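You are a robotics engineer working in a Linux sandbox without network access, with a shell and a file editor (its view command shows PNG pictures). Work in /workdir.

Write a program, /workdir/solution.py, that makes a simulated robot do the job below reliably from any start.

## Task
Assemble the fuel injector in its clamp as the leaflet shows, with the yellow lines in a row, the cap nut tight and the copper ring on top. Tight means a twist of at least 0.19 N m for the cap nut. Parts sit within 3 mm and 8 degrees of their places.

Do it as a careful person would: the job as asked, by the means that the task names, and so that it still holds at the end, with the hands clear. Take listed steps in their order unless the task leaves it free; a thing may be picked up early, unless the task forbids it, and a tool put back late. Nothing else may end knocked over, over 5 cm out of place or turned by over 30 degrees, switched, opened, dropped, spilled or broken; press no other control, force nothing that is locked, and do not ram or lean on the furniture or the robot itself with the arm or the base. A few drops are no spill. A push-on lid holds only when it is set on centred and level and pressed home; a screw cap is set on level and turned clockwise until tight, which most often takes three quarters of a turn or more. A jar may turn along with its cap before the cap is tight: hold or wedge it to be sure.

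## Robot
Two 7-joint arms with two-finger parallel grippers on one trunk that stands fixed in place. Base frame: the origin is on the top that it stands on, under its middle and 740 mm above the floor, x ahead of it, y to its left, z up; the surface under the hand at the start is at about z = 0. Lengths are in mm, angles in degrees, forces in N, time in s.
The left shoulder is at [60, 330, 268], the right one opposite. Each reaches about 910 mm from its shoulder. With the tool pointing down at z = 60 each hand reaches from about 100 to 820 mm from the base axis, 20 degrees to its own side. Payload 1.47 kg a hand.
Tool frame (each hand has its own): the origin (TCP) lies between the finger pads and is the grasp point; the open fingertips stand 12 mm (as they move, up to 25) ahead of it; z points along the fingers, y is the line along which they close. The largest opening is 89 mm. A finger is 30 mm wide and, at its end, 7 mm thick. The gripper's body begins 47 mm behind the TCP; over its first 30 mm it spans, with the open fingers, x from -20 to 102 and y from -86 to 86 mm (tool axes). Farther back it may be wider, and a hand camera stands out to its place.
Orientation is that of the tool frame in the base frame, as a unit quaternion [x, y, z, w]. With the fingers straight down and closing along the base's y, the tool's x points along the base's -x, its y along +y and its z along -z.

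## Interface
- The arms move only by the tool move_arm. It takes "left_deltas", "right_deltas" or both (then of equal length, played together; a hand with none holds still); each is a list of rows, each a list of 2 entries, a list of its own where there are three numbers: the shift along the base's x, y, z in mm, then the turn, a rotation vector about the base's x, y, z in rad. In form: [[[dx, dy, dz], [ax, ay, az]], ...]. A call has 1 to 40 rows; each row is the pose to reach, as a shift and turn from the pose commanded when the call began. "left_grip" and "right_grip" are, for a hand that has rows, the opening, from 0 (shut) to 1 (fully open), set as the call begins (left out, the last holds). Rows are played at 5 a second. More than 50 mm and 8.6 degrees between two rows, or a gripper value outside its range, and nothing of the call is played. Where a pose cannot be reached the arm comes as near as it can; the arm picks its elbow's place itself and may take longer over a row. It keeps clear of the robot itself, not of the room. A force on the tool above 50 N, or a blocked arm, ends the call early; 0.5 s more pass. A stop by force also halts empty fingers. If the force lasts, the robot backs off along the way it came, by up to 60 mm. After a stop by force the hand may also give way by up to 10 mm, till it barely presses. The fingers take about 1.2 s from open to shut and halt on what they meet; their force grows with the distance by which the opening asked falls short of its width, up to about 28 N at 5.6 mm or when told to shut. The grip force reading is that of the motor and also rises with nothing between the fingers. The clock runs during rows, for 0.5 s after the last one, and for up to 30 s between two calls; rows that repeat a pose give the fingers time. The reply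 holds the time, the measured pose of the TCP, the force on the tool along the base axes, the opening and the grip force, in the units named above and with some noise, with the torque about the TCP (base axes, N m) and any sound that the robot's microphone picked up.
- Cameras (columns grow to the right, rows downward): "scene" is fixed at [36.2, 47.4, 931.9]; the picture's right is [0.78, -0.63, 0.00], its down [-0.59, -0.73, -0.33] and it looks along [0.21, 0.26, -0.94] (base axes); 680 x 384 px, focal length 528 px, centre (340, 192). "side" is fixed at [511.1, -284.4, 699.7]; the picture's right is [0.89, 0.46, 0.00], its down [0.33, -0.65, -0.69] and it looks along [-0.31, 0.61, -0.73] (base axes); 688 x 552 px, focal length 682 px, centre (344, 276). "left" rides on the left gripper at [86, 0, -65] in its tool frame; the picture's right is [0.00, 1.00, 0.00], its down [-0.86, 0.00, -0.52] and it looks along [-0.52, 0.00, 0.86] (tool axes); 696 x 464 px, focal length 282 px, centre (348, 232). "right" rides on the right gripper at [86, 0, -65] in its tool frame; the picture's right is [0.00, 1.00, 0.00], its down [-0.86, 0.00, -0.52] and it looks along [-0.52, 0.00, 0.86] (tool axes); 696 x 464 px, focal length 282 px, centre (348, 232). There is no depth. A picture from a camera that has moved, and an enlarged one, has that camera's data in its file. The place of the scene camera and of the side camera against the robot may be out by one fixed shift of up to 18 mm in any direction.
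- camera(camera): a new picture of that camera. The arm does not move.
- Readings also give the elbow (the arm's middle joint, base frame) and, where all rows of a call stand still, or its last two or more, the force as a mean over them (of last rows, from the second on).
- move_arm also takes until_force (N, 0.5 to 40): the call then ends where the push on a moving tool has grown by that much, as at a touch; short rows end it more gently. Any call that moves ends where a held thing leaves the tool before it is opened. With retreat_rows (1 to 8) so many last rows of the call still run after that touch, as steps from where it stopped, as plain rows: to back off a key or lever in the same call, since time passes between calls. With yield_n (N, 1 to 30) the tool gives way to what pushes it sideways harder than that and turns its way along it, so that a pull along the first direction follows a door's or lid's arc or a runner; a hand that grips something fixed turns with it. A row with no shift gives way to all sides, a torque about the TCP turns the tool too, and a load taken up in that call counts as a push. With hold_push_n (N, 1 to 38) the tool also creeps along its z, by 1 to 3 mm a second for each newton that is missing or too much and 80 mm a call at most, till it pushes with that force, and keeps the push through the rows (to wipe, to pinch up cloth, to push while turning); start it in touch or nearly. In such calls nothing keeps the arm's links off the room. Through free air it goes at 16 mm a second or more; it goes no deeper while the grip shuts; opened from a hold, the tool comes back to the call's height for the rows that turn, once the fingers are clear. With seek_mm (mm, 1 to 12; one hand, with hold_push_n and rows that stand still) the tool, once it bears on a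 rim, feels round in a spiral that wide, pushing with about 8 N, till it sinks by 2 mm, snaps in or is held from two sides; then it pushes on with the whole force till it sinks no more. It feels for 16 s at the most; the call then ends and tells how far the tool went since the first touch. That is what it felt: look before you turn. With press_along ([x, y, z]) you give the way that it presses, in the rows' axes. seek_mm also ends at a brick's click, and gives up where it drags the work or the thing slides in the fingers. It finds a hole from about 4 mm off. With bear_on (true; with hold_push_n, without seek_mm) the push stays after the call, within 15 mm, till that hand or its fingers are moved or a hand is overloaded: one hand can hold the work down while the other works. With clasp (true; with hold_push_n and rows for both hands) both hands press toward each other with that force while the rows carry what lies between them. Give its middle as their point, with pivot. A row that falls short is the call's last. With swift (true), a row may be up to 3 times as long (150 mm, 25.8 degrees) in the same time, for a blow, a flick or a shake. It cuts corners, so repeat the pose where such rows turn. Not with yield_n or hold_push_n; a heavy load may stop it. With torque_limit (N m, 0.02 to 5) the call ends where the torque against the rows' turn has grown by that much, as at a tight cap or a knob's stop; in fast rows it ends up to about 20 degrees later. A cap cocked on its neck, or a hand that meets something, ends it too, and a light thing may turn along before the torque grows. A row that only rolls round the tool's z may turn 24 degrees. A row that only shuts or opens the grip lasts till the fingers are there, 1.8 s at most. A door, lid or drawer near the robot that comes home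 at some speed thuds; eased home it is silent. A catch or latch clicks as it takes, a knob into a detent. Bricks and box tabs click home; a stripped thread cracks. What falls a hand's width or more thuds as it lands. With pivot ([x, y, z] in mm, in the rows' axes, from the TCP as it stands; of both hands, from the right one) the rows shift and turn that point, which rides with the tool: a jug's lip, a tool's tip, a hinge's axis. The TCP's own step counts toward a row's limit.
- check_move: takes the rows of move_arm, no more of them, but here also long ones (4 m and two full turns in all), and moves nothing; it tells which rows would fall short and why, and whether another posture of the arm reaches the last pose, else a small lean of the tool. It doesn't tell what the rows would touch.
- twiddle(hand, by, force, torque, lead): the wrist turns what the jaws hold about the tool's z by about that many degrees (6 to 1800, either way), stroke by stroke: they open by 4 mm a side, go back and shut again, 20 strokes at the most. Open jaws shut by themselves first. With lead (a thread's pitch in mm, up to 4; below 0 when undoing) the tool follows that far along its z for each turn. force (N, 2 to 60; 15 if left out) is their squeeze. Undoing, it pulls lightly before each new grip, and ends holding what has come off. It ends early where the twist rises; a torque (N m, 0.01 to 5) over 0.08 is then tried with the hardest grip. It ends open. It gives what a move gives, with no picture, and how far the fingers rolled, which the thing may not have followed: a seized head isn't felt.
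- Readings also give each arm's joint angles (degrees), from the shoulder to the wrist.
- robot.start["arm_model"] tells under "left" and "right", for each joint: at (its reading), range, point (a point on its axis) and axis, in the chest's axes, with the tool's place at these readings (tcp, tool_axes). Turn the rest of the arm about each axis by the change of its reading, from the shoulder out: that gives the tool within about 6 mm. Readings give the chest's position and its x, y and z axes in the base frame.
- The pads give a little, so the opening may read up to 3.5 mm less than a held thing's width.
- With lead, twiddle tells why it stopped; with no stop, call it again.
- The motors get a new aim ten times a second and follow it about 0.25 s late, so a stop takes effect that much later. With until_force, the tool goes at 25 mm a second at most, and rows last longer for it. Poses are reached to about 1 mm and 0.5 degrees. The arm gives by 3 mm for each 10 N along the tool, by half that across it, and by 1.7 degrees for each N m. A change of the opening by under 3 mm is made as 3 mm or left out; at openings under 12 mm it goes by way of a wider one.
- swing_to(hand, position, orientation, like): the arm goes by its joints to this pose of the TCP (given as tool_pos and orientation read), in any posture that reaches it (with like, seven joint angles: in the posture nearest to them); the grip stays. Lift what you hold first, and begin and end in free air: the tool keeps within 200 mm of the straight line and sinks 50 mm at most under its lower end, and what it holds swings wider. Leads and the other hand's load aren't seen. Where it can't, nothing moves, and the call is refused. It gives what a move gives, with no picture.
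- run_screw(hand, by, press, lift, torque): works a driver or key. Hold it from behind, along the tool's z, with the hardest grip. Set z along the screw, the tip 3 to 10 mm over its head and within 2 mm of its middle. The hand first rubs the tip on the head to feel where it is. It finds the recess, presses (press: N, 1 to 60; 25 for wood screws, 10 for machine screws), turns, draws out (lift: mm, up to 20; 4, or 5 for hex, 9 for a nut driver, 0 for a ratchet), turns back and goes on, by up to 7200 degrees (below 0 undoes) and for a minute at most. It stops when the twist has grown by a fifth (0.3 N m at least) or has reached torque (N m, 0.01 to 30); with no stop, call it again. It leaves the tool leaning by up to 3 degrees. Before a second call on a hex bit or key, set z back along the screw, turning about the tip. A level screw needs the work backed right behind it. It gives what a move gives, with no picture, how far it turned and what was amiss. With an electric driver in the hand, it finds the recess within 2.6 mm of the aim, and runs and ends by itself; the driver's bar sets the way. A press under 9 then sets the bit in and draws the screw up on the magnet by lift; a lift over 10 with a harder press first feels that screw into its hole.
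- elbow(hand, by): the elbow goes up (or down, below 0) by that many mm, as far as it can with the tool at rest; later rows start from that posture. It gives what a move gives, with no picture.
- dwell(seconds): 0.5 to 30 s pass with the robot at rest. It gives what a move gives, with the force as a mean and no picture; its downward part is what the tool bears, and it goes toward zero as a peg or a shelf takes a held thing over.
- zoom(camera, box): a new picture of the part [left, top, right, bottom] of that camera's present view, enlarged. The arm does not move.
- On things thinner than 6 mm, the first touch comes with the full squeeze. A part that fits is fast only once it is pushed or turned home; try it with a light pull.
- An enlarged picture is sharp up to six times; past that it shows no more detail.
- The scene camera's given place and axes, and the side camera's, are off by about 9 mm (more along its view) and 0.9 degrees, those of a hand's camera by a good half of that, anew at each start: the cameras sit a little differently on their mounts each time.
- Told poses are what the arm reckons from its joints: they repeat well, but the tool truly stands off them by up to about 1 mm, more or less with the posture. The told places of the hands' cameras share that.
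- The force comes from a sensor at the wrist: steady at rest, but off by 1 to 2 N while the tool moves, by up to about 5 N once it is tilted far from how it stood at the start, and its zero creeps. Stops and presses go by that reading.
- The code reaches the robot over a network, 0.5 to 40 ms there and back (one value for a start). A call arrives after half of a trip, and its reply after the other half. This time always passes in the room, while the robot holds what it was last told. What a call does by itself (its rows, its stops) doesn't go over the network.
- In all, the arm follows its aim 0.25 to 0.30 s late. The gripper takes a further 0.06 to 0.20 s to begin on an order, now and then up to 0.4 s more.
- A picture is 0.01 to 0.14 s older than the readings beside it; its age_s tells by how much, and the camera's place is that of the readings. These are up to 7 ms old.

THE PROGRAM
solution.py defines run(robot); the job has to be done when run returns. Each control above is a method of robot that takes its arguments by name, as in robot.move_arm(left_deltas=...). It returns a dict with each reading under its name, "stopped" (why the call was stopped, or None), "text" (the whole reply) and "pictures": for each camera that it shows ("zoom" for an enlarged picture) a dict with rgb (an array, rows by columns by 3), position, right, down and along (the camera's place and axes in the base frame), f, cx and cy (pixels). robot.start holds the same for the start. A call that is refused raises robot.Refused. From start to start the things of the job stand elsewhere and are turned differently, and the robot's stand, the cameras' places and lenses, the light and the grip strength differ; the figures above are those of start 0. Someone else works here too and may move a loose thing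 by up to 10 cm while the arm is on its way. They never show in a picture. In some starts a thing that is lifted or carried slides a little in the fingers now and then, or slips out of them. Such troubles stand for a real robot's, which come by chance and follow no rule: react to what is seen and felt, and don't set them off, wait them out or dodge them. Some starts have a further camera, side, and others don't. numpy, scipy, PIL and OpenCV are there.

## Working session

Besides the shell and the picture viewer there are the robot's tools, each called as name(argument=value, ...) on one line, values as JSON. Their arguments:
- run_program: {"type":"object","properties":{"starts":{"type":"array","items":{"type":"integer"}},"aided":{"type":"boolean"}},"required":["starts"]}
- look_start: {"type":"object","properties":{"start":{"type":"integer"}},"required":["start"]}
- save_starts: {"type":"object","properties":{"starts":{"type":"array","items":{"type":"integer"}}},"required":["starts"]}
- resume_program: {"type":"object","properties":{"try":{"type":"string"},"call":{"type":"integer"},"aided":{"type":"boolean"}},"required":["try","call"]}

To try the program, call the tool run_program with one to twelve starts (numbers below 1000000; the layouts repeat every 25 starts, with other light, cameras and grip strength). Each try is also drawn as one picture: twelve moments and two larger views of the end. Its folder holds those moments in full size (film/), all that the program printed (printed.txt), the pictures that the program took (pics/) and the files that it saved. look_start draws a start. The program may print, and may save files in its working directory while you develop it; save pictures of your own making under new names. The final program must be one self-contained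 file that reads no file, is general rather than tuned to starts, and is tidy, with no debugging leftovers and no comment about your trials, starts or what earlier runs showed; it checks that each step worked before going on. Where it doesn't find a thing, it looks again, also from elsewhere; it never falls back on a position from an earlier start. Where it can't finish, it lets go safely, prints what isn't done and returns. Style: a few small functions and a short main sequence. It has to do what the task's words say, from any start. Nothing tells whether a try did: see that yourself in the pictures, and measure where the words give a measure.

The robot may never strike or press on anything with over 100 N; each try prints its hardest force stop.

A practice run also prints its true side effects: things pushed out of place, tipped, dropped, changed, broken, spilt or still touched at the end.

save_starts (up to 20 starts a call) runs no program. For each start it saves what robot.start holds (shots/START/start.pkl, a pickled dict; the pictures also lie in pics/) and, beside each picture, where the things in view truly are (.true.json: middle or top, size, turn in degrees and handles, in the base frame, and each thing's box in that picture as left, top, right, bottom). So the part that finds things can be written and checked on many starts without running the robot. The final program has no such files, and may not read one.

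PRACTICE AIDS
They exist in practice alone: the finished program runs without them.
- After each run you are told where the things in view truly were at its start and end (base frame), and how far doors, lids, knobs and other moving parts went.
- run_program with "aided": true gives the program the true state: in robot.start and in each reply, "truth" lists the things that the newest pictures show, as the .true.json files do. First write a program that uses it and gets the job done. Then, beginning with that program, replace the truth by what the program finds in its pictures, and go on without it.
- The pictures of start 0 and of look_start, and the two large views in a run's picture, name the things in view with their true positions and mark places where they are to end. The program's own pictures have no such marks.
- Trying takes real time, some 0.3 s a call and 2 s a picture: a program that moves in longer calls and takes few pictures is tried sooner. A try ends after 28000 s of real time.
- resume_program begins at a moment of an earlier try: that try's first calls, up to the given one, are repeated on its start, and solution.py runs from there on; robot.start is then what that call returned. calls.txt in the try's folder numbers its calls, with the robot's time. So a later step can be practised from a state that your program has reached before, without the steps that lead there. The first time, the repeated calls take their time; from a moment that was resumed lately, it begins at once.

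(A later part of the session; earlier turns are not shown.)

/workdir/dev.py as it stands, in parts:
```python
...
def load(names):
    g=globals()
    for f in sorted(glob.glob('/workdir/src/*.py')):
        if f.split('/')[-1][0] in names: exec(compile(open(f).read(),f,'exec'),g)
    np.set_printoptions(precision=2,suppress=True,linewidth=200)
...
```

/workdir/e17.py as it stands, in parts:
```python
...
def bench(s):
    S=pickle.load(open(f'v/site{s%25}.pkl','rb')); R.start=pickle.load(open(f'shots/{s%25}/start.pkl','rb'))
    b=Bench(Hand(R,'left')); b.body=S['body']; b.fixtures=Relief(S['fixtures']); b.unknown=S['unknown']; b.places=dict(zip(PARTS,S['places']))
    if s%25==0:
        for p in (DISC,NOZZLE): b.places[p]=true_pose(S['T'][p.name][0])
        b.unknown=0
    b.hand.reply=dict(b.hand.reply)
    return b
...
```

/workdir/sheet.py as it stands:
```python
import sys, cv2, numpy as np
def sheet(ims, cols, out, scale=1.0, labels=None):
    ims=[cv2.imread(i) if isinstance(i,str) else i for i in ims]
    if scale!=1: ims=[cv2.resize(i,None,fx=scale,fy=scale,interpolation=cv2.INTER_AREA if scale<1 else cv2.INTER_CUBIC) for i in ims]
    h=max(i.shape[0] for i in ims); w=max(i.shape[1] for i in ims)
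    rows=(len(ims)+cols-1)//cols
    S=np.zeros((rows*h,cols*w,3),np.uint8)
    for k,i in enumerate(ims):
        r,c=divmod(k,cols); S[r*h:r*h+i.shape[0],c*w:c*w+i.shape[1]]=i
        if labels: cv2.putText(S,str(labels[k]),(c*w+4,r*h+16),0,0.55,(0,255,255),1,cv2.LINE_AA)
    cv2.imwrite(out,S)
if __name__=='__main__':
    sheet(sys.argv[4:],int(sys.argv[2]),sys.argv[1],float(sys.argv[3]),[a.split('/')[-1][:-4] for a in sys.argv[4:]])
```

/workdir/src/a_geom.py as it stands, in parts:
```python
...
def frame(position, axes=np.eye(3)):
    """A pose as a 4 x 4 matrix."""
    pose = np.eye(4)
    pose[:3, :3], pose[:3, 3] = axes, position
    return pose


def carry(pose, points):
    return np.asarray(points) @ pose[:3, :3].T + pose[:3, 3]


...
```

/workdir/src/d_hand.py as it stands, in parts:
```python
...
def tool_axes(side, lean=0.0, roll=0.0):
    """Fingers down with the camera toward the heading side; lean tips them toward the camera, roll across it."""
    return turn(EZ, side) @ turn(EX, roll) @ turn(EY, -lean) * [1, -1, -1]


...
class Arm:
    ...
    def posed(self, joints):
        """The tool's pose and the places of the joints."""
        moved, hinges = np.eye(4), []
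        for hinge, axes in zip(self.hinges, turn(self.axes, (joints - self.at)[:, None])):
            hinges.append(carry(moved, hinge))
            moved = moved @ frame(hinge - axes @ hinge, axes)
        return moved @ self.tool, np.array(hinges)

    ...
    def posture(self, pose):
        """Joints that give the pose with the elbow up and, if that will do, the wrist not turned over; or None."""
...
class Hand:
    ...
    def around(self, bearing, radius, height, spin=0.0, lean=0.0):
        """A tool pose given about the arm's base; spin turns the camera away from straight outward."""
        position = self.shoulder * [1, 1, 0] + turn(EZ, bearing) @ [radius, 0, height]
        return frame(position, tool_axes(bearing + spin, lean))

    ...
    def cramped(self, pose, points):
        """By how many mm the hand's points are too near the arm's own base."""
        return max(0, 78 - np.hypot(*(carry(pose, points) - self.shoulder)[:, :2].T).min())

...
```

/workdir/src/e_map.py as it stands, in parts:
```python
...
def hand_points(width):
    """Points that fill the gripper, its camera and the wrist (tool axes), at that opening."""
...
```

```bash
cd /workdir && cat src/i_job.py; cat ev lg ed.py; cat e17.py; cat dev.py
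```

```text
def check_hold(hand, grasp):
    excess = hand.width - grasp.width
    if excess < -0.7 * grasp.width:
        hand.load = hand.load[:0]
    if not -2.5 < excess < 2:
        raise Trouble("it is not held properly")


def pick(bench, part, grasp):
    """Takes the part and lifts it."""
    hand, pose = bench.hand, bench.places[part]
    fingertips = carry(grasp.pick, hand_points(grasp.opening))[:, 2].min()
    hand.grip(grasp.opening)
    bench.travel(grasp.pick, carry(pose, part.shape.solid)[:, 2].max() + 13 - fingertips)
    view = hand.look(carry(pose, part.shape.middle), 60 + part.shape.height / 2)
    seen, share = fit(bench.showing(part, pose), pose, [view], SHIFTS[:2], (1.5, 0.8, 0.5))
    keep("hover", [view]); say(" hover", share, (seen - pose)[:2, 3], hand.polar(grasp.pick), hand.polar(grasp.tool(grasp.goal))[3:], grasp.cost)  #DEV
    if share < 0.45 * part.sure:
        raise Trouble("it is no longer where it was")
    hand.move(grasp.pick, pace=3, until_force=6)
    if hand.pose[2, 3] > grasp.pick[2, 3] + 2:
        raise Trouble("the fingers met something on the way down")
    hand.home_in(grasp.pick)
    hand.grip(0)
    check_hold(hand, grasp)
    off = between(np.eye(4), np.linalg.inv(grasp.pick) @ hand.pose) * [1, 0, 1, 0, 1, 0]
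    grasp.held = np.linalg.inv(nudged(np.eye(4), off)) @ grasp.held
    say(" gripped", hand.width, off, hand.read("contact_force"), hand.robot.n); hand.robot.watch(hand, part, grasp.held)  #DEV
    keep("grip", [hand.look(carry(hand.pose @ grasp.held, part.shape.middle), 90)], tool=hand.pose, held=grasp.held, part=PARTS.index(part))  #DEV
    del bench.places[part]
    bench.relief, hand.load = bench.chart(), carry(grasp.held, part.shape.rim[0])
    hand.move(raised(grasp.pick, 16), pace=6)
    check_hold(hand, grasp)


def release(bench, part, pose):
    """Lets the part go, so that it comes to rest at the pose, and takes the hand off it."""
    hand = bench.hand
    hand.load = hand.load[:0]
    hand.grip(hand.width + 8)
    bench.places[part], bench.guesses[part] = pose, [pose]
    bench.relief = bench.chart()
    bench.withdraw()


def set_down(bench, part, grasp, place):
    bench.travel(place, 16)
    bench.hand.home_in(raised(place, 16))
    bench.hand.move(place, pace=2.5, until_force=4)
    release(bench, part, bench.hand.pose @ grasp.held)


def fetch(bench, part):
    """Finds the part and takes it in a way that suits its seat; if it lies badly, it is first laid elsewhere."""
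    for last in (False, False, True):
        bench.locate(part)
        grasp = plan(bench, part, seat_goals(bench, part) + ([] if last else table_goals(bench, part)))
        pick(bench, part, grasp)
        if grasp.goal[2, 3] > BODY_TOP / 2:
            return grasp
        set_down(bench, part, grasp, grasp.tool(grasp.goal))
        say(" RELAID", true(part.name))  #DEV


def lower(hand, part, grasp, place):
    """Lowers the held part to the place. Where it meets a rim, a close fit is felt in and others are tried aside."""
    level, close_fit = raised(hand.aim, place[2, 3] - hand.pose[2, 3]), part in (SLEEVE, SPRING, THRUST)
    for i in range(5 if close_fit else 16):
        aside = frame(turn(EZ, 137.5 * i) @ EX * (0.3 if close_fit else 0.8) * np.sqrt(i)) @ level
        if i:
            hand.play([raised(aside, hand.pose[2, 3] - aside[2, 3] + 4)])
        if not hand.move(aside, pace=2.5, until_force=5) and close_fit and i and hand.pose[2, 3] > place[2, 3] + 1.5:
            hand.play([hand.aim] * 2, hold_push_n=6, seek_mm=4, press_along=[0, 0, -1])
            say("  seek", hand.reply["text"][-200:].replace("\n", " "))  #DEV
            hand.aim = hand.pose
            hand.play([raised(hand.aim, 0.7)])
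        say("  peck", between(place, hand.pose)[:3], true(part.name))  #DEV
        check_hold(hand, grasp)
        if hand.pose[2, 3] < place[2, 3] + 1.5:
            return
    raise Trouble("it would not go in")


def press(hand, home, force):
    """Pushes down toward home with up to that force, steering against the arm's outward give, and eases off."""
    aim, inward = hand.aim, unit((hand.shoulder - home[:3, 3])[:2])
    for _ in range(24):
        felt, miss = np.array(hand.read("contact_force")), between(hand.pose, home)
        if felt[2] > force or miss[2] > 0:
            break
        aim = nudged(aim, [*(0.2 * felt[:2] + 0.7 * miss[:2] + 0.5 * inward), -2, 0, 0, 0])
        hand.play([aim])
        hand.aim = aim
    say("  press", _, -miss[:3], felt, true("dowel pin"))  #DEV
    hand.move(raised(home, -miss[2]), pace=4)


def insert(bench, part, grasp):
    """Sets the held part in its seat; if it does not go in, it is put back."""
    hand, place = bench.hand, grasp.tool(grasp.goal)
    try:
        above = bench.relief.rise(carry(place, hand.load), 10) + 5
        bench.travel(place, above)
        hand.home_in(raised(place, above))
        check_hold(hand, grasp)
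        keep("held", [hand.look(carry(hand.pose @ grasp.held, part.shape.middle), 90)], tool=hand.pose, held=grasp.held, body=bench.body, part=PARTS.index(part)); say(" entry", carry(hand.pose @ grasp.held, part.shape.middle), true(part.name), hand.robot.n)  #DEV
        lower(hand, part, grasp, raised(place, 6) if part in PINS else place)
    except Trouble:
        if len(hand.load):
            set_down(bench, part, grasp, grasp.pick)
        raise
    if part in PINS:
        press(hand, raised(place, -2), 22)
    bench.mounted.append(part)
    release(bench, part, bench.seat(part))


def touch(bench, point):
    """Brings the shut fingers down on the point; gives the tool's pose at the touch."""
    hand = bench.hand
    pose = hand.eased(frame(point + FINGERTIP * EZ, tool_axes(heading(point - hand.shoulder))), hand_points(0))
    hand.grip(0)
    bench.travel(pose, 8)
    hand.home_in(raised(pose, 8))
    if hand.move(raised(pose, -8), pace=1.5, until_force=3):
        raise Trouble("nothing was felt where it should be")
    say("  touch", between(pose, hand.pose)[:3], hand.read("contact_force"), hand.polar(pose)[4])  #DEV
    return raised(pose, hand.pose[2, 3] - pose[2, 3])


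def feel_face(bench):
    """The height of the body's top as the fingertips feel it."""
    pose = touch(bench, bench.body[:3, 3])
    return carry(pose, [12, 0, FINGERTIP])[2]


def set_upright(bench, pin):
    """Pinches the pin's top from two sides in turn."""
    hand, top = bench.hand, raised(bench.seat(pin), pin.shape.height)
    hand.move(raised(hand.aim, 6))
    hand.grip(17)
    for sides in ((0, 180), (90, -90)):
        poses = [hand.eased(top @ frame((FINGERTIP - 7) * EZ, tool_axes(side)), hand_points(17)) for side in sides]
        pose = min(poses, key=lambda pose: awkwardness(hand, bench.relief, pose, 17))
        bench.travel(pose, 15)
        if hand.move(pose, pace=3, until_force=5):
            hand.home_in(pose)
            hand.grip(0)
            hand.grip(17)
            say("  pinch", true("dowel pin"))  #DEV
        hand.move(raised(pose, 15))


def drive_home(bench, pin):
    """Presses the pin in with the fingertips till it stands out no more than it should."""
    top = carry(bench.seat(pin), 2 * pin.shape.middle)
    for force in (24, 33, 42, 42, 0):
        pose = touch(bench, top)
        excess = carry(pose, FINGERTIP * EZ)[2] - bench.face - (top[2] - BODY_TOP)
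        say("  excess", excess)  #DEV
        if excess < (0.7 if force else 1.5):
            return
        press(bench.hand, raised(pose, -excess - 0.5), force)
        set_upright(bench, pin)
    raise Trouble("it would not go home")


def mount(bench, part):
    hand = bench.hand
    if part not in bench.mounted:
        insert(bench, part, fetch(bench, part))
    if part is THRUST:
        bench.face = feel_face(bench)
    if part in PINS:
        drive_home(bench, part)
    if part is NUT:
        tighten(bench)
    bench.withdraw()
    top = carry(bench.seat(part), 2 * part.shape.middle); top[2] = max(top[2], 100); V = bench.inspect(top, 90, 70)  #DEV
    if part in (SLEEVE, SPRING):  #DEV
        r = hand.polar(bench.body)  #DEV
        P = [frame(top + 135 * EZ, tool_axes(r[0] + s)) @ frame(-CAMERA[:3, 3]) for s in range(0, 150, 15)]  #DEV
        bench.travel(min(P, key=lambda p: awkwardness(hand, bench.relief, p, 89))); V.append(hand.look(top, 40))  #DEV
    keep("set", V, body=bench.body, part=PARTS.index(part)); say(" set", true(part.name), hand.robot.n)  #DEV


def tighten(bench):
    hand = bench.hand
    pose = hand.around(*hand.polar(raised(bench.body, 35))[:3])
    pose = raised(pose, 12 * hand.folded(pose))
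    hand.grip(NUT.width + 14)
    bench.travel(pose, 45)
    hand.move(pose, pace=5, until_force=6)
    hand.home_in(pose)
    for _ in range(5):
        hand.reply = hand.robot.twiddle(hand=hand.name, by=1800, force=25, torque=0.25, lead=1.5)
        hand.aim = hand.pose
        say(" twiddle", hand.reply["fingers rolled"], hand.pose[:3, 3], true("cap nut"), true("nozzle"), true("stop disc"), hand.robot.n)  #DEV
        say("   text", hand.reply["text"].replace("\n", " | "))  #DEV
        if hand.reply["stopped"]:
            break
#!/bin/bash
for s in "$@"; do echo "== $s: $(./lg 50 $s | awk '/peck/{n++} /^ set/{printf "%d ",n; n=0} /^real/{print $0}')"; ./lg 150 $s | grep "SLID\|SHORT\|POSTURE\|NOROUTE\|TROUBLE\|RELAID\|STOP\|SOUND\|${X:-@@}" | grep -v "twist at the wrist rose"; done
#!/bin/bash
d=${2:+$(ls -d /workdir/runs/*_start$2 | tail -1)}; d=${d:-$(ls -d /workdir/runs/* | tail -1)}
cat $d/log.txt | sed 's/np.float..//g; s/\.0\([],)]\)/\1/g' | tr -d "(),'" | tr -s " " | cut -c1-${1:-200}
def sub(f,a,b):
    import glob; f=glob.glob(f'/workdir/src/{f}*')[0] if len(f)==1 else f
    s=open(f).read(); assert s.count(a)==1,(f,a,s.count(a)); open(f,'w').write(s.replace(a,b))
def span(f,a,z,b):
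    import glob; f=glob.glob(f'/workdir/src/{f}*')[0]
    s=open(f).read(); i=s.index(a); j=s.index(z,i+1) if z else len(s); open(f,'w').write(s[:i]+b+s[j:])
import dev; dev.load('abcdefgh'); from dev import *
class R: start=pickle.load(open('shots/0/start.pkl','rb'))
def bench(s):
    S=pickle.load(open(f'v/site{s%25}.pkl','rb')); R.start=pickle.load(open(f'shots/{s%25}/start.pkl','rb'))
    b=Bench(Hand(R,'left')); b.body=S['body']; b.fixtures=Relief(S['fixtures']); b.unknown=S['unknown']; b.places=dict(zip(PARTS,S['places']))
    if s%25==0:
        for p in (DISC,NOZZLE): b.places[p]=true_pose(S['T'][p.name][0])
        b.unknown=0
    b.hand.reply=dict(b.hand.reply)
    return b
def put(h,pose,w):
    h.aim=pose; h.reply['left_joint angles']=h.arm.posture(pose); h.reply['left_gripper_width']=w
def go(b,pose,above,w,o,tag):
    h=b.hand; h.reply['left_gripper_width']=w
    if h.arm.posture(pose) is None: o.append('NOIK '+tag); return
    if b.route(pose,above) is None:
        via=h.around(np.clip(h.polar(h.aim)[0],-90,50),270,280); a=b.route(via,0) is not None; put(h,via,w); o.append('VIA %s %d%d'%(tag,a,b.route(pose,above) is not None))
    put(h,pose,w)
    if h.read('joint angles')[5]<0: o.append('flip '+tag)
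if __name__=='__main__':
  for s in map(int,sys.argv[1:]):
    b=bench(s); o=[]; t0=time.time(); h=b.hand; b.relief=b.chart()
    for br in SURVEY: go(b,h.around(*br,330,0,20),0,89,o,'survey%d'%br[0])
    for part in PARTS:
        for k in range(3):
            b.relief=b.chart(); n=part.name[-6:]
            for p in b.lookouts(carry(b.places[part],part.shape.middle),115,2): go(b,p,0,89,o,n+'.look')
            g=next((g for g in grasps(b,part,seat_goals(b,part)+table_goals(b,part)) if h.arm.posture(g.pick) is not None and h.arm.posture(g.tool(g.goal)) is not None),None)
            if not g: o.append(n+' NONE r%d'%b.hand.polar(b.places[part])[1]); break
            re=g.goal[2,3]<60
            if re or k or g.cost>33: o.append('%s%s %d w%d r%d %d/%d/%d>%d/%d'%('RELAY '*int(re),n,g.cost,g.width,b.hand.polar(g.pick)[1],*np.rint(b.hand.polar(g.pick)[3:]),*np.rint(b.hand.polar(g.tool(g.goal))[3:5])))
            go(b,g.pick,25,g.opening,o,n+'.pick'); del b.places[part]; b.relief=b.chart(); h.load=carry(g.held,part.shape.rim[0])
            go(b,g.tool(g.goal),16,g.width,o,n+'.place'); h.load=h.load[:0]
            if not re: break
            b.places[part]=g.goal
        b.places[part]=b.seat(part); b.relief=b.chart()
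        for p in b.lookouts(b.body[:3,3],70,2): go(b,p,0,89,o,n+'.set')
    print(s,'R%d'%b.hand.polar(b.body)[1],' | '.join(o),'t%d'%(time.time()-t0),flush=True)
import glob, pickle, json, sys, time
def load(names):
    g=globals()
    for f in sorted(glob.glob('/workdir/src/*.py')):
        if f.split('/')[-1][0] in names: exec(compile(open(f).read(),f,'exec'),g)
    np.set_printoptions(precision=2,suppress=True,linewidth=200)
from sheet import sheet
def truth(s):
    T={}
    for c in ('scene','left','right','side'):
        try: L=json.load(open(f'/workdir/shots/{s%25}/pics/000_{c}.true.json'))['things']
        except FileNotFoundError: continue
        for t in L: T[(t['name'],tuple(t['centre']))]=t
    return list(T.values())
def draw(view,items,gamma=0.75):
    im=np.ascontiguousarray(((view.rgb/255)**gamma*255).astype(np.uint8)[...,::-1])
    for shape,pose in items:
        _,px,n,sh=view.outline(shape,pose)
        for u in px[0][sh[0]]:
            if abs(u).max()<3000: cv2.circle(im,(int(u[0]*16),int(u[1]*16)),14,(0,0,255),-1,cv2.LINE_AA,4)
    return im
def kept(path,mount=None):
    d=pickle.load(open(path,'rb')); m=d['mount'].copy() if mount is None else mount
    for v in d['views']: v['rgb']=cv2.imdecode(v['jpg'],1)
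    tb=d['table'] if 'table' in d else TABLE
    d['views']=[View(v,m,tb) for v in d['views']]
    if 'survey' in path: tb[:]=table_colour(d['views'])
    return d
import numpy; TABLE=numpy.zeros(3); SC={}
def say(*a): pass
def keep(*a,**k): pass
def true(n): pass
def datasets(pat='runs/02[456]_*'):
    for d in sorted(glob.glob(pat),key=lambda d:int(d.split('start')[1])):
        s=int(d.split('start')[1]); m=pickle.load(open(sorted(glob.glob(d+'/k*body.pkl'))[-1],'rb'))['mount']
        L=open(d+'/log.txt').read().split('body [')[1].replace(']',' ').split(); B=frame([float(x) for x in L[:3]],turn(EZ,float(L[3])))
        yield s,d,m,B
def true_pose(t):
    h={'spacer sleeve':13,'spring':31,'cap nut':60}.get(t['name'],t['size'][2])
    A=turn(EZ,t['yaw']-90)@(turn(EY,90) if t['tilt']>45 else np.eye(3))
    return frame(np.array(t['centre'])-A[:,2]*h/2,A)
```

```bash
cd /workdir && ./lg 170 28 | tail -8; echo; ./lg 170 32 | tail -6; echo; ./lg 170 33 | head -14; cat par; time ./par e17.py 3 7 8 6 10 9
```

```text
 seek 0 0] [0 1 0] [0 0 1]] head pan tilt: [42.1 58.9] stopped in row 2 left hand: it sank and bears again or is held from two sides; the commanded pose is now the measur
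 peck [-2.2 -0.1 -0.2] T208 394 102 t2 y20
 set T209 394 51 t0 y35 92
 POSTURE 94 [-57. 3. 0. 132. 0. 45. 45.] [-48.1 3.3 -9.2 131.8 1.2 45.1 44.1]
locate spring [301.1 700. 7.8] 0.0 [0.27 0.38 0.47 0.29] T301 700 8 t90 y112
 hover 0.65 [0.9 0.2] [ 55.8 454.6 26.8 -33.2 -0. 0. ] [-71.1 90. 0. ] 34.54
 gripped 15.9 [ 0.2 -0. -0.1 0. 0.2 -0. ] [0.2 -0.2 0.7] 108
 POSTURE 112 [-85. -2. 8. 143. 16. 76. -90.] [-63.3 -1.8 -13.8 142.9 15.4 75.1 -89.1]

body [241.8 368.8 100.4] -166.16 0.98 [ 4.2 1.9 -3.6 -0.7 0.3 -0.2]
locate spacer sleeve [268.4 525.5 7.8] 0.0 [0.22 0.7 0.73 0.31] T268 526 8 t90 y-75
 hover 0.89 [ 0.3 -0.1] [ 41.9 297.2 29.4 -28. -0. 0. ] [52. 90. 0.] 39.67
 gripped 16.1 [ 0.3 -0. -0.8 0. 0. 0. ] [0.1 0.3 0.2] 62

body [304.1 283.9 100.4] 171.99 0.91 [-1. -0.9 -4.5 0.3 -0. -0. ]
locate spacer sleeve [255.8 577. 7.8] 0.0 [0.22 0.65 0.66 0.67] T256 577 8 t90 y24
 check [-13. 233. 116. 35. 90. 0.] row 14: the arm would meet the robots body; short by 17.0 
 check [ -8. 235. 116. -45. 90. -0.] row 9: the arm would meet the robots body; short by 15.0 m
 hover 0.89 [-0.1 -0.5] [ 53.7 321.5 26.8 60.5 -0. -0. ] [51.1 90. 0. ] 39.89
 gripped 16.1 [-0.8 0. -0.2 -0. 0.1 -0. ] [0 0.3 0] 44
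 entry [303.8 283.7 111. ] T304 284 111 t0 y20 51
 peck [-0.6 -0.2 -0.1] T304 284 103 t0 y20
 set T304 283 51 t0 y26 61
locate spring [255.4 361.6 15.5] 1.0 [0.75 0.2 0.4 0.3] T256 361 16 t0 y-98
 hover 0.69 [-0.2 0.5] [ 11.8 197.3 41. 93.2 -0. 0. ] [ 2.6 -0. 0. ] 8.27
 gripped 16.1 [ 0. 0. 0.3 -0. -0. 0. ] [-0.1 0.4 0] 73
 entry [303.5 284.4 121.1] T303 285 121 t0 y149 80
 peck [-0.1 0.5 14.4] T303 284 116 t0 y149
#!/bin/bash
export OMP_NUM_THREADS=1 OPENBLAS_NUM_THREADS=1
f=$1; shift; a=(); b=(); i=0; for s in "$@"; do if ((i++%2)); then a+=($s); else b+=($s); fi; done
python $f ${a[@]} > o1.txt 2>&1 & python $f ${b[@]} > o2.txt 2>&1; wait; cat o1.txt o2.txt | sed 's/np.float..//g' | tr -s ' ' | tr -d '()'
7 R185 sleeve 40 w15 r297 -26/0/0>68/90 t26
6 R299 flip ap nut.place t27
9 R232 ap nut 36 w43 r218 -25/-27/15>61/63 t21
3 R161 sleeve 38 w15 r168 51/-36/0>-4/-36 | spring 35 w15 r454 -36/0/0>77/90 | nozzle 37 w17 r106 20/-27/0>-105/-27 t31
8 R248 VIA survey95 01 | sleeve 39 w15 r321 60/0/0>-46/90 | flip sleeve.place | ap nut 49 w43 r121 38/0/30>-82/-90 t26
10 R184 ap nut 44 w43 r221 31/0/30>64/90 t24
real	1m22.362s
user	2m36.756s
sys	0m0.143s
```

```bash
cd /workdir && cat e25.py sh.py; ls runs | tail -20; python -c "
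import pickle
s=pickle.load(open('shots/3/start.pkl','rb'));m=s['arm_model']['left']
for k,v in m.items(): print(k,v)"
```

```text
from e17 import *
np.set_printoptions(precision=0)
for s,a,g in ((7,(42,297,45,-28),(7,172,117,52,90)),(3,(55.7,454,43,-36),(17,156,117,77,90)),(3,(55.7,454,43,-36),(30,155,117,-71,90))):
    b=bench(s); h=b.hand; b.relief=b.chart(); put(h,h.around(*a),16); L=b.route(h.around(*g),12)
    for q in L[::10].tolist()+[L[-1]]: t,H=h.arm.posed(np.array(q)); print(np.array(q),t[:3,3],round(h.cramped(t,h.points())),H[3])
    print()
import dev; dev.load('abcdefgh'); from dev import *
d=sorted(glob.glob(f'runs/{sys.argv[1]}*'))[-1]; ims=[]; L=[]
for f in sorted(glob.glob(d+'/k*.pkl')):
    if any(t in f.split('/')[-1] for t in sys.argv[2].split(',')):
        for v in kept(f)['views']: ims.append(draw(v,[],0.7)[:,116:580]); L.append(f.split('/')[-1][:-4])
sheet(ims,int(sys.argv[3]),'v/a.png',float(sys.argv[4]),L)
027_start42
028_start42
029_start42
030_start42
031_start41
031_start42
032_start26
032_start28
032_start30
032_start33
033_start26
034_start26
034_start28
034_start30
034_start32
035_start30
036_start26
036_start28
036_start30
036_start32
at [-85.9, -13.71, -2.4, 103.78, -0.57, 89.88, 91.7]
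range [[-175.0, 175.0], [-116.0, 118.0], [-175.0, 175.0], [-3.0, 181.0], [-175.0, 175.0], [-95.0, 178.0], [-175.0, 175.0]]
point [[60.0, 330.0, 0.0], [60.0, 330.0, 0.0], [55.0, 260.7, 284.7], [56.5, 311.7, 297.1], [66.3, 654.2, 374.1], [66.3, 654.2, 374.1], [68.6, 730.2, 277.2]]
axis [[0.0, 0.0, -1.0], [-0.9974, 0.0715, 0.0], [0.0169, 0.2365, -0.9715], [-0.9995, 0.0308, -0.0099], [-0.0309, -0.9995, 0.0014], [-0.9995, 0.0309, 0.0001], [0.0001, -0.0007, 1.0]]
slides [False, False, False, False, False, False, False]
tcp [68.6, 730.3, 127.4]
tool_axes [[-1.0, 0.0013, 0.0001], [0.0013, 1.0, 0.0007], [-0.0001, 0.0007, -1.0]]
```

```bash
cd /workdir && cat > e30.py <<'E'
from e17 import *
np.set_printoptions(precision=0)
b=bench(3); h=b.hand
def segd(P,a,c):
    d=c-a; t=np.clip((P-a)@d/(d@d),0,1); return np.linalg.norm(P-a-t[:,None]*d,axis=1).min()
for R_ in map(int,sys.argv[1:]):
  for lean in (90,-90):
    for spin in (30,45,60,75,90,105,120,135,150):
        top=h.around(10,R_,112); pose=frame(top[:3,3],tool_axes(10+spin,lean))@frame([0,0,-18])
        q=h.arm.posture(pose)
        if q is None: continue
        t,H=h.arm.posed(q); P=carry(t,hand_points(24)); near=P[hand_points(24)[:,2]>-135]
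        base=np.array([60,330,0.]),np.array([60,330,268.])
        fore=np.linspace(H[3],H[4],10)
        print(R_,lean,spin,q,'cramp %d'%h.cramped(t,hand_points(24)),'wrist',H[4],'wrist-base %d'%segd(fore[5:],*base),'hand-fore %d'%segd(near,H[3],H[4]),'elbow',H[3],'low %d'%P[:,2].min())
E
./par e30.py 160 185 250 300
```

```text
185 90 30 [ 70. 69. 22. 162. 123. -81. 53.] cramp 35 wrist [ 1. 238. 66.] wrist-base 109 hand-fore 117 elbow [141. 50. 327.] low 54
185 90 45 [ 72. 59. 11. 154. 131. -75. 30.] cramp 0 wrist [ 59. 167. 47.] wrist-base 162 hand-fore 121 elbow [136. 62. 372.] low 54
185 90 60 [101. 22. -30. 160. -36. 84. 171.] cramp 0 wrist [140. 117. 187.] wrist-base 202 hand-fore 125 elbow [ 56. 176. 523.] low 54
185 90 75 [ 75. 23. -17. 152. -35. 91. 171.] cramp 0 wrist [207. 100. 187.] wrist-base 232 hand-fore 125 elbow [116. 177. 517.] low 55
185 90 90 [ 55. 26. -8. 143. -32. 97. 171.] cramp 0 wrist [276. 99. 187.] wrist-base 260 hand-fore 125 elbow [166. 190. 508.] low 55
185 90 105 [ 41. 30. -4. 135. -28. 102. 171.] cramp 0 wrist [343. 117. 187.] wrist-base 286 hand-fore 121 elbow [206. 208. 497.] low 55
185 90 120 [ 31. 33. -3. 128. -23. 107. 171.] cramp 0 wrist [403. 152. 187.] wrist-base 309 hand-fore 113 elbow [236. 229. 486.] low 55
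185 90 135 [ 23. 36. -5. 122. -17. 110. 171.] cramp 0 wrist [452. 201. 187.] wrist-base 327 hand-fore 106 elbow [259. 252. 475.] low 55
185 90 150 [ 16. 38. -8. 118. -11. 113. 171.] cramp 0 wrist [487. 260. 187.] wrist-base 341 hand-fore 100 elbow [275. 275. 467.] low 54
185 -90 30 [-29. 38. 0. 118. 13. 114. 5.] cramp 0 wrist [441. 538. 188.] wrist-base 341 hand-fore 112 elbow [254. 436. 467.] low 4
185 -90 45 [-38. 36. 0. 122. 18. 111. 7.] cramp 0 wrist [387. 584. 187.] wrist-base 328 hand-fore 115 elbow [228. 461. 476.] low 4
185 -90 60 [-47. 33. 0. 128. 24. 107. 8.] cramp 0 wrist [323. 614. 187.] wrist-base 309 hand-fore 119 elbow [198. 479. 486.] low 4
185 -90 75 [-57. 29. 0. 135. 29. 103. 7.] cramp 0 wrist [256. 627. 187.] wrist-base 287 hand-fore 122 elbow [164. 489. 497.] low 4
185 -90 90 [-66. 26. 0. 143. 34. 99. 6.] cramp 0 wrist [188. 622. 187.] wrist-base 262 hand-fore 125 elbow [131. 491. 508.] low 4
185 -90 105 [-76. 22. 0. 151. 39. 95. 4.] cramp 0 wrist [125. 600. 188.] wrist-base 235 hand-fore 127 elbow [ 98. 486. 519.] low 3
185 -90 120 [-87. 19. 0. 159. 43. 91. 1.] cramp 0 wrist [ 71. 564. 188.] wrist-base 207 hand-fore 128 elbow [ 67. 475. 528.] low 4
185 -90 135 [-100. 16. 0. 167. 45. 88. -2.] cramp 0 wrist [ 27. 517. 188.] wrist-base 174 hand-fore 128 elbow [ 37. 461. 534.] low 3
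185 -90 150 [-116. 15. 0. 175. 44. 83. -7.] cramp 35 wrist [ -4. 461. 187.] wrist-base 141 hand-fore 128 elbow [ 5. 442. 538.] low 4
300 90 30 [ 53. 63. 0. 162. 92. -88. 45.] cramp 0 wrist [118. 253. 58.] wrist-base 96 hand-fore 117 elbow [232. 103. 355.] low 54
300 90 45 [ 51. 57. 0. 150. 105. -83. 26.] cramp 0 wrist [176. 185. 44.] wrist-base 186 hand-fore 119 elbow [231. 116. 384.] low 55
300 90 60 [ 66. 24. -20. 152. -62. 86. 171.] cramp 0 wrist [254. 137. 187.] wrist-base 232 hand-fore 125 elbow [143. 189. 516.] low 55
300 90 75 [ 39. 27. -0. 140. -57. 97. 169.] cramp 0 wrist [318. 120. 187.] wrist-base 272 hand-fore 125 elbow [201. 215. 504.] low 54
300 90 90 [ 33. 33. -0. 128. -48. 103. 166.] cramp 0 wrist [383. 118. 186.] wrist-base 309 hand-fore 124 elbow [230. 219. 485.] low 54
300 90 105 [ 27. 38. 0. 117. -41. 109. 164.] cramp 0 wrist [449. 134. 185.] wrist-base 343 hand-fore 117 elbow [259. 229. 465.] low 54
300 90 120 [ 20. 44. 0. 106. -34. 116. 164.] cramp 0 wrist [510. 166. 185.] wrist-base 374 hand-fore 103 elbow [286. 248. 443.] low 55
300 90 135 [ 13. 49. 0. 96. -26. 122. 165.] cramp 0 wrist [561. 215. 185.] wrist-base 399 hand-fore 88 elbow [308. 273. 422.] low 55
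300 90 150 [ 6. 53. 0. 88. -18. 128. 169.] cramp 0 wrist [599. 277. 186.] wrist-base 419 hand-fore 71 elbow [324. 304. 403.] low 54
300 -90 30 [-26. 53. 0. 88. 18. 128. 11.] cramp 0 wrist [549. 564. 186.] wrist-base 419 hand-fore 93 elbow [299. 445. 403.] low 3
300 -90 45 [-33. 49. 0. 96. 26. 122. 15.] cramp 0 wrist [492. 610. 185.] wrist-base 399 hand-fore 101 elbow [274. 469. 422.] low 4
300 -90 60 [-40. 44. 0. 106. 34. 116. 16.] cramp 0 wrist [426. 638. 185.] wrist-base 374 hand-fore 110 elbow [244. 485. 443.] low 4
300 -90 75 [-47. 38. 0. 117. 41. 109. 16.] cramp 0 wrist [358. 648. 185.] wrist-base 343 hand-fore 118 elbow [213. 493. 465.] low 4
300 -90 90 [-53. 33. 0. 128. 48. 103. 14.] cramp 0 wrist [292. 640. 186.] wrist-base 309 hand-fore 123 elbow [182. 493. 485.] low 3
300 -90 105 [-59. 27. 0. 140. 57. 97. 11.] cramp 0 wrist [231. 616. 187.] wrist-base 272 hand-fore 127 elbow [153. 486. 504.] low 3
300 -90 120 [-64. 22. 0. 151. 66. 93. 6.] cramp 0 wrist [179. 580. 188.] wrist-base 234 hand-fore 128 elbow [129. 475. 519.] low 4
300 -90 135 [-69. 18. 0. 162. 76. 90. 0.] cramp 0 wrist [139. 534. 188.] wrist-base 195 hand-fore 128 elbow [110. 461. 530.] low 4
300 -90 150 [-72. 15. 0. 172. 88. 90. -7.] cramp 0 wrist [110. 482. 187.] wrist-base 152 hand-fore 128 elbow [100. 451. 537.] low 4
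160 90 30 [ 84. 16. 18. 173. -39. 87. -171.] cramp 49 wrist [ 22. 179. 187.] wrist-base 149 hand-fore 125 elbow [ 58. 200. 536.] low 54
160 90 45 [ 71. 61. 17. 153. 135. -77. 34.] cramp 22 wrist [ 31. 165. 49.] wrist-base 167 hand-fore 119 elbow [137. 60. 367.] low 54
160 90 60 [107. 21. -29. 161. -30. 85. 171.] cramp 3 wrist [116. 113. 187.] wrist-base 199 hand-fore 125 elbow [ 41. 179. 524.] low 54
160 90 75 [ 83. 23. -19. 153. -30. 91. 171.] cramp 0 wrist [183. 95. 187.] wrist-base 226 hand-fore 125 elbow [ 97. 174. 518.] low 54
160 90 90 [ 63. 25. -12. 146. -28. 96. 171.] cramp 0 wrist [252. 95. 187.] wrist-base 252 hand-fore 125 elbow [147. 182. 511.] low 55
160 90 105 [ 48. 28. -8. 139. -24. 101. 171.] cramp 0 wrist [319. 113. 187.] wrist-base 275 hand-fore 123 elbow [188. 198. 502.] low 55
160 90 120 [ 37. 31. -7. 133. -20. 105. 171.] cramp 0 wrist [379. 147. 187.] wrist-base 295 hand-fore 117 elbow [221. 219. 492.] low 55
160 90 135 [ 27. 33. -8. 127. -15. 108. 171.] cramp 0 wrist [428. 196. 187.] wrist-base 312 hand-fore 110 elbow [245. 242. 484.] low 54
160 90 150 [ 20. 36. -10. 123. -9. 110. 171.] cramp 0 wrist [462. 256. 187.] wrist-base 324 hand-fore 105 elbow [263. 267. 476.] low 54
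160 -90 30 [-30. 35. 0. 123. 11. 111. 4.] cramp 0 wrist [417. 532. 188.] wrist-base 325 hand-fore 115 elbow [244. 434. 477.] low 3
160 -90 45 [-39. 33. 0. 127. 17. 109. 6.] cramp 0 wrist [363. 579. 188.] wrist-base 313 hand-fore 117 elbow [218. 460. 484.] low 3
160 -90 60 [-49. 31. 0. 132. 22. 106. 6.] cramp 0 wrist [301. 609. 188.] wrist-base 296 hand-fore 120 elbow [187. 478. 493.] low 3
160 -90 75 [-59. 28. 0. 138. 26. 102. 6.] cramp 0 wrist [233. 622. 188.] wrist-base 276 hand-fore 123 elbow [153. 488. 502.] low 3
160 -90 90 [-70. 25. 0. 145. 30. 99. 5.] cramp 0 wrist [165. 617. 188.] wrist-base 254 hand-fore 125 elbow [119. 490. 512.] low 4
160 -90 105 [-81. 22. -0. 152. 34. 95. 3.] cramp 0 wrist [102. 596. 188.] wrist-base 229 hand-fore 127 elbow [ 84. 485. 521.] low 4
160 -90 120 [-93. 19. 0. 160. 37. 91. 1.] cramp 3 wrist [ 47. 560. 188.] wrist-base 204 hand-fore 128 elbow [ 52. 474. 528.] low 3
160 -90 135 [-108. 16. 0. 167. 37. 87. -2.] cramp 22 wrist [ 2. 512. 188.] wrist-base 175 hand-fore 128 elbow [ 20. 457. 534.] low 4
160 -90 150 [-126. 15. -0. 174. 35. 83. -5.] cramp 49 wrist [-29. 454. 188.] wrist-base 146 hand-fore 128 elbow [-13. 432. 538.] low 3
250 90 30 [ 73. 65. 4. 163. 110. -74. 46.] cramp 0 wrist [ 68. 245. 59.] wrist-base 85 hand-fore 120 elbow [140. 54. 345.] low 54
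250 90 45 [ 67. 58. 0. 153. 118. -74. 27.] cramp 0 wrist [126. 176. 44.] wrist-base 167 hand-fore 122 elbow [169. 76. 378.] low 55
250 90 60 [ 84. 23. -28. 156. -51. 83. 171.] cramp 0 wrist [205. 129. 187.] wrist-base 215 hand-fore 125 elbow [101. 176. 519.] low 55
250 90 75 [ 53. 25. -6. 146. -48. 94. 171.] cramp 0 wrist [271. 111. 187.] wrist-base 252 hand-fore 125 elbow [168. 198. 511.] low 55
250 90 90 [ 38. 30. -0. 135. -43. 101. 170.] cramp 0 wrist [339. 110. 187.] wrist-base 287 hand-fore 125 elbow [209. 212. 497.] low 54
250 90 105 [ 31. 34. -0. 126. -36. 107. 168.] cramp 0 wrist [404. 127. 186.] wrist-base 318 hand-fore 117 elbow [239. 224. 481.] low 55
250 90 120 [ 23. 39. 0. 117. -30. 112. 168.] cramp 0 wrist [464. 161. 186.] wrist-base 345 hand-fore 107 elbow [266. 244. 464.] low 55
250 90 135 [ 15. 42. 0. 109. -23. 117. 169.] cramp 0 wrist [515. 210. 187.] wrist-base 368 hand-fore 95 elbow [289. 270. 449.] low 55
250 90 150 [ 8. 46. -1. 102. -15. 121. 171.] cramp 0 wrist [551. 272. 187.] wrist-base 385 hand-fore 84 elbow [304. 298. 435.] low 54
250 -90 30 [-27. 46. 0. 102. 16. 121. 8.] cramp 0 wrist [502. 552. 187.] wrist-base 385 hand-fore 103 elbow [280. 441. 435.] low 4
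250 -90 45 [-35. 42. 0. 109. 23. 117. 11.] cramp 0 wrist [446. 599. 187.] wrist-base 368 hand-fore 108 elbow [254. 465. 449.] low 4
250 -90 60 [-43. 39. 0. 116. 30. 112. 12.] cramp 0 wrist [382. 628. 186.] wrist-base 345 hand-fore 114 elbow [224. 482. 464.] low 4
250 -90 75 [-51. 34. 0. 126. 36. 107. 12.] cramp 0 wrist [314. 639. 186.] wrist-base 318 hand-fore 119 elbow [192. 491. 481.] low 4
250 -90 90 [-58. 30. 0. 135. 43. 101. 10.] cramp 0 wrist [247. 632. 187.] wrist-base 287 hand-fore 124 elbow [160. 492. 497.] low 4
250 -90 105 [-66. 25. 0. 145. 50. 96. 8.] cramp 0 wrist [185. 609. 187.] wrist-base 254 hand-fore 127 elbow [130. 486. 511.] low 4
250 -90 120 [-73. 21. 0. 155. 57. 92. 3.] cramp 0 wrist [133. 573. 188.] wrist-base 219 hand-fore 128 elbow [103. 476. 524.] low 4
250 -90 135 [-81. 17. 0. 165. 64. 89. -2.] cramp 0 wrist [ 91. 527. 188.] wrist-base 181 hand-fore 128 elbow [ 81. 464. 533.] low 3
250 -90 150 [-89. 15. 0. 175. 71. 87. -9.] cramp 0 wrist [ 62. 475. 187.] wrist-base 140 hand-fore 128 elbow [ 61. 456. 538.] low 4
```

```bash
cd /workdir && python sh.py 036_start26 set 6 0.55 && grep -h SHORT runs/03*/log.txt | cut -c1-330 | tail -5; cat e28.py
```

```text
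   SHORT 403 [ 1.  -0.3  3.3 -0.2 -0.2 -0.1] [  2. 209. 225.  94.  -0.  -0.] [ -4. -58.   2. 160.   1.  77.  92.] 0.0, -0.1, 267.9]|chest axes: [[1.0, 0.0, 0.0], [0.0, 1.0, 0.0], [0.0, 0.0, 1.0]]|head pan, tilt: [36.1, 59.0]
   SHORT 406 [ 0.7 -0.1  3.6 -0.1 -0.2 -0.1] [  2. 209. 225.  94.  -0.   0.] [ -4. -57.   1. 160.   1.  77.  92.] 0.0, -0.1, 267.9]|chest axes: [[1.0, 0.0, 0.0], [0.0, 1.0, 0.0], [0.0, 0.0, 1.0]]|head pan, tilt: [36.1, 59.0]
   SHORT 409 [ 1.3 -0.9  3.1 -0.2 -0.  -0. ] [  2. 209. 250.  94.  -0.  -0.] [ -4. -58.   1. 156.   1.  81.  93.] 0.0, -0.1, 267.9]|chest axes: [[1.0, 0.0, 0.0], [0.0, 1.0, 0.0], [0.0, 0.0, 1.0]]|head pan, tilt: [36.1, 59.0]
import dev; dev.load('abcdefghi'); from dev import *
np.set_printoptions(precision=1)
def slip(part,tool,held,view):
    pose=tool@held; shape=part.shape; pivot=frame(carry(tool,15*EZ))
    tilts=range(-24,25,4); poses=[pivot@frame(0,turn(tool[:3,1],t))@np.linalg.inv(pivot)@pose for t in tilts]
    across=np.cross(tool[:3,1],EZ); G=lattice((-3,24,.75),(-3,3,1.5)); shifts=G@[-EZ,across]
    S=np.array([likeness(shape,p,shifts,[view],0.5) for p in poses])
    near=(np.abs(np.array(tilts))[:,None]<=0)&(np.abs(G[:,0])<1.6)&(G[:,1]==0); far=(np.abs(np.array(tilts))[:,None]>=12)|(np.abs(G[:,0])>4)&(G[:,1]==0)
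    i,j=np.unravel_index(S.argmax(),S.shape)
    return '%d/%.0f/%.0f %.0f,%.0f,%.0f'%(tilts[i],*G[j],100*S.max(),100*S[near].max(),100*S[far].max())
out={}
for f in sorted(glob.glob('runs/03[246]_*/k*_held.pkl')):
    d=kept(f); part=PARTS[d['part']]; out.setdefault(part.name,[]).append(slip(part,d['tool'],d['held'],d['views'][0]))
for k,v in out.items(): print(k,' | '.join(v))
```

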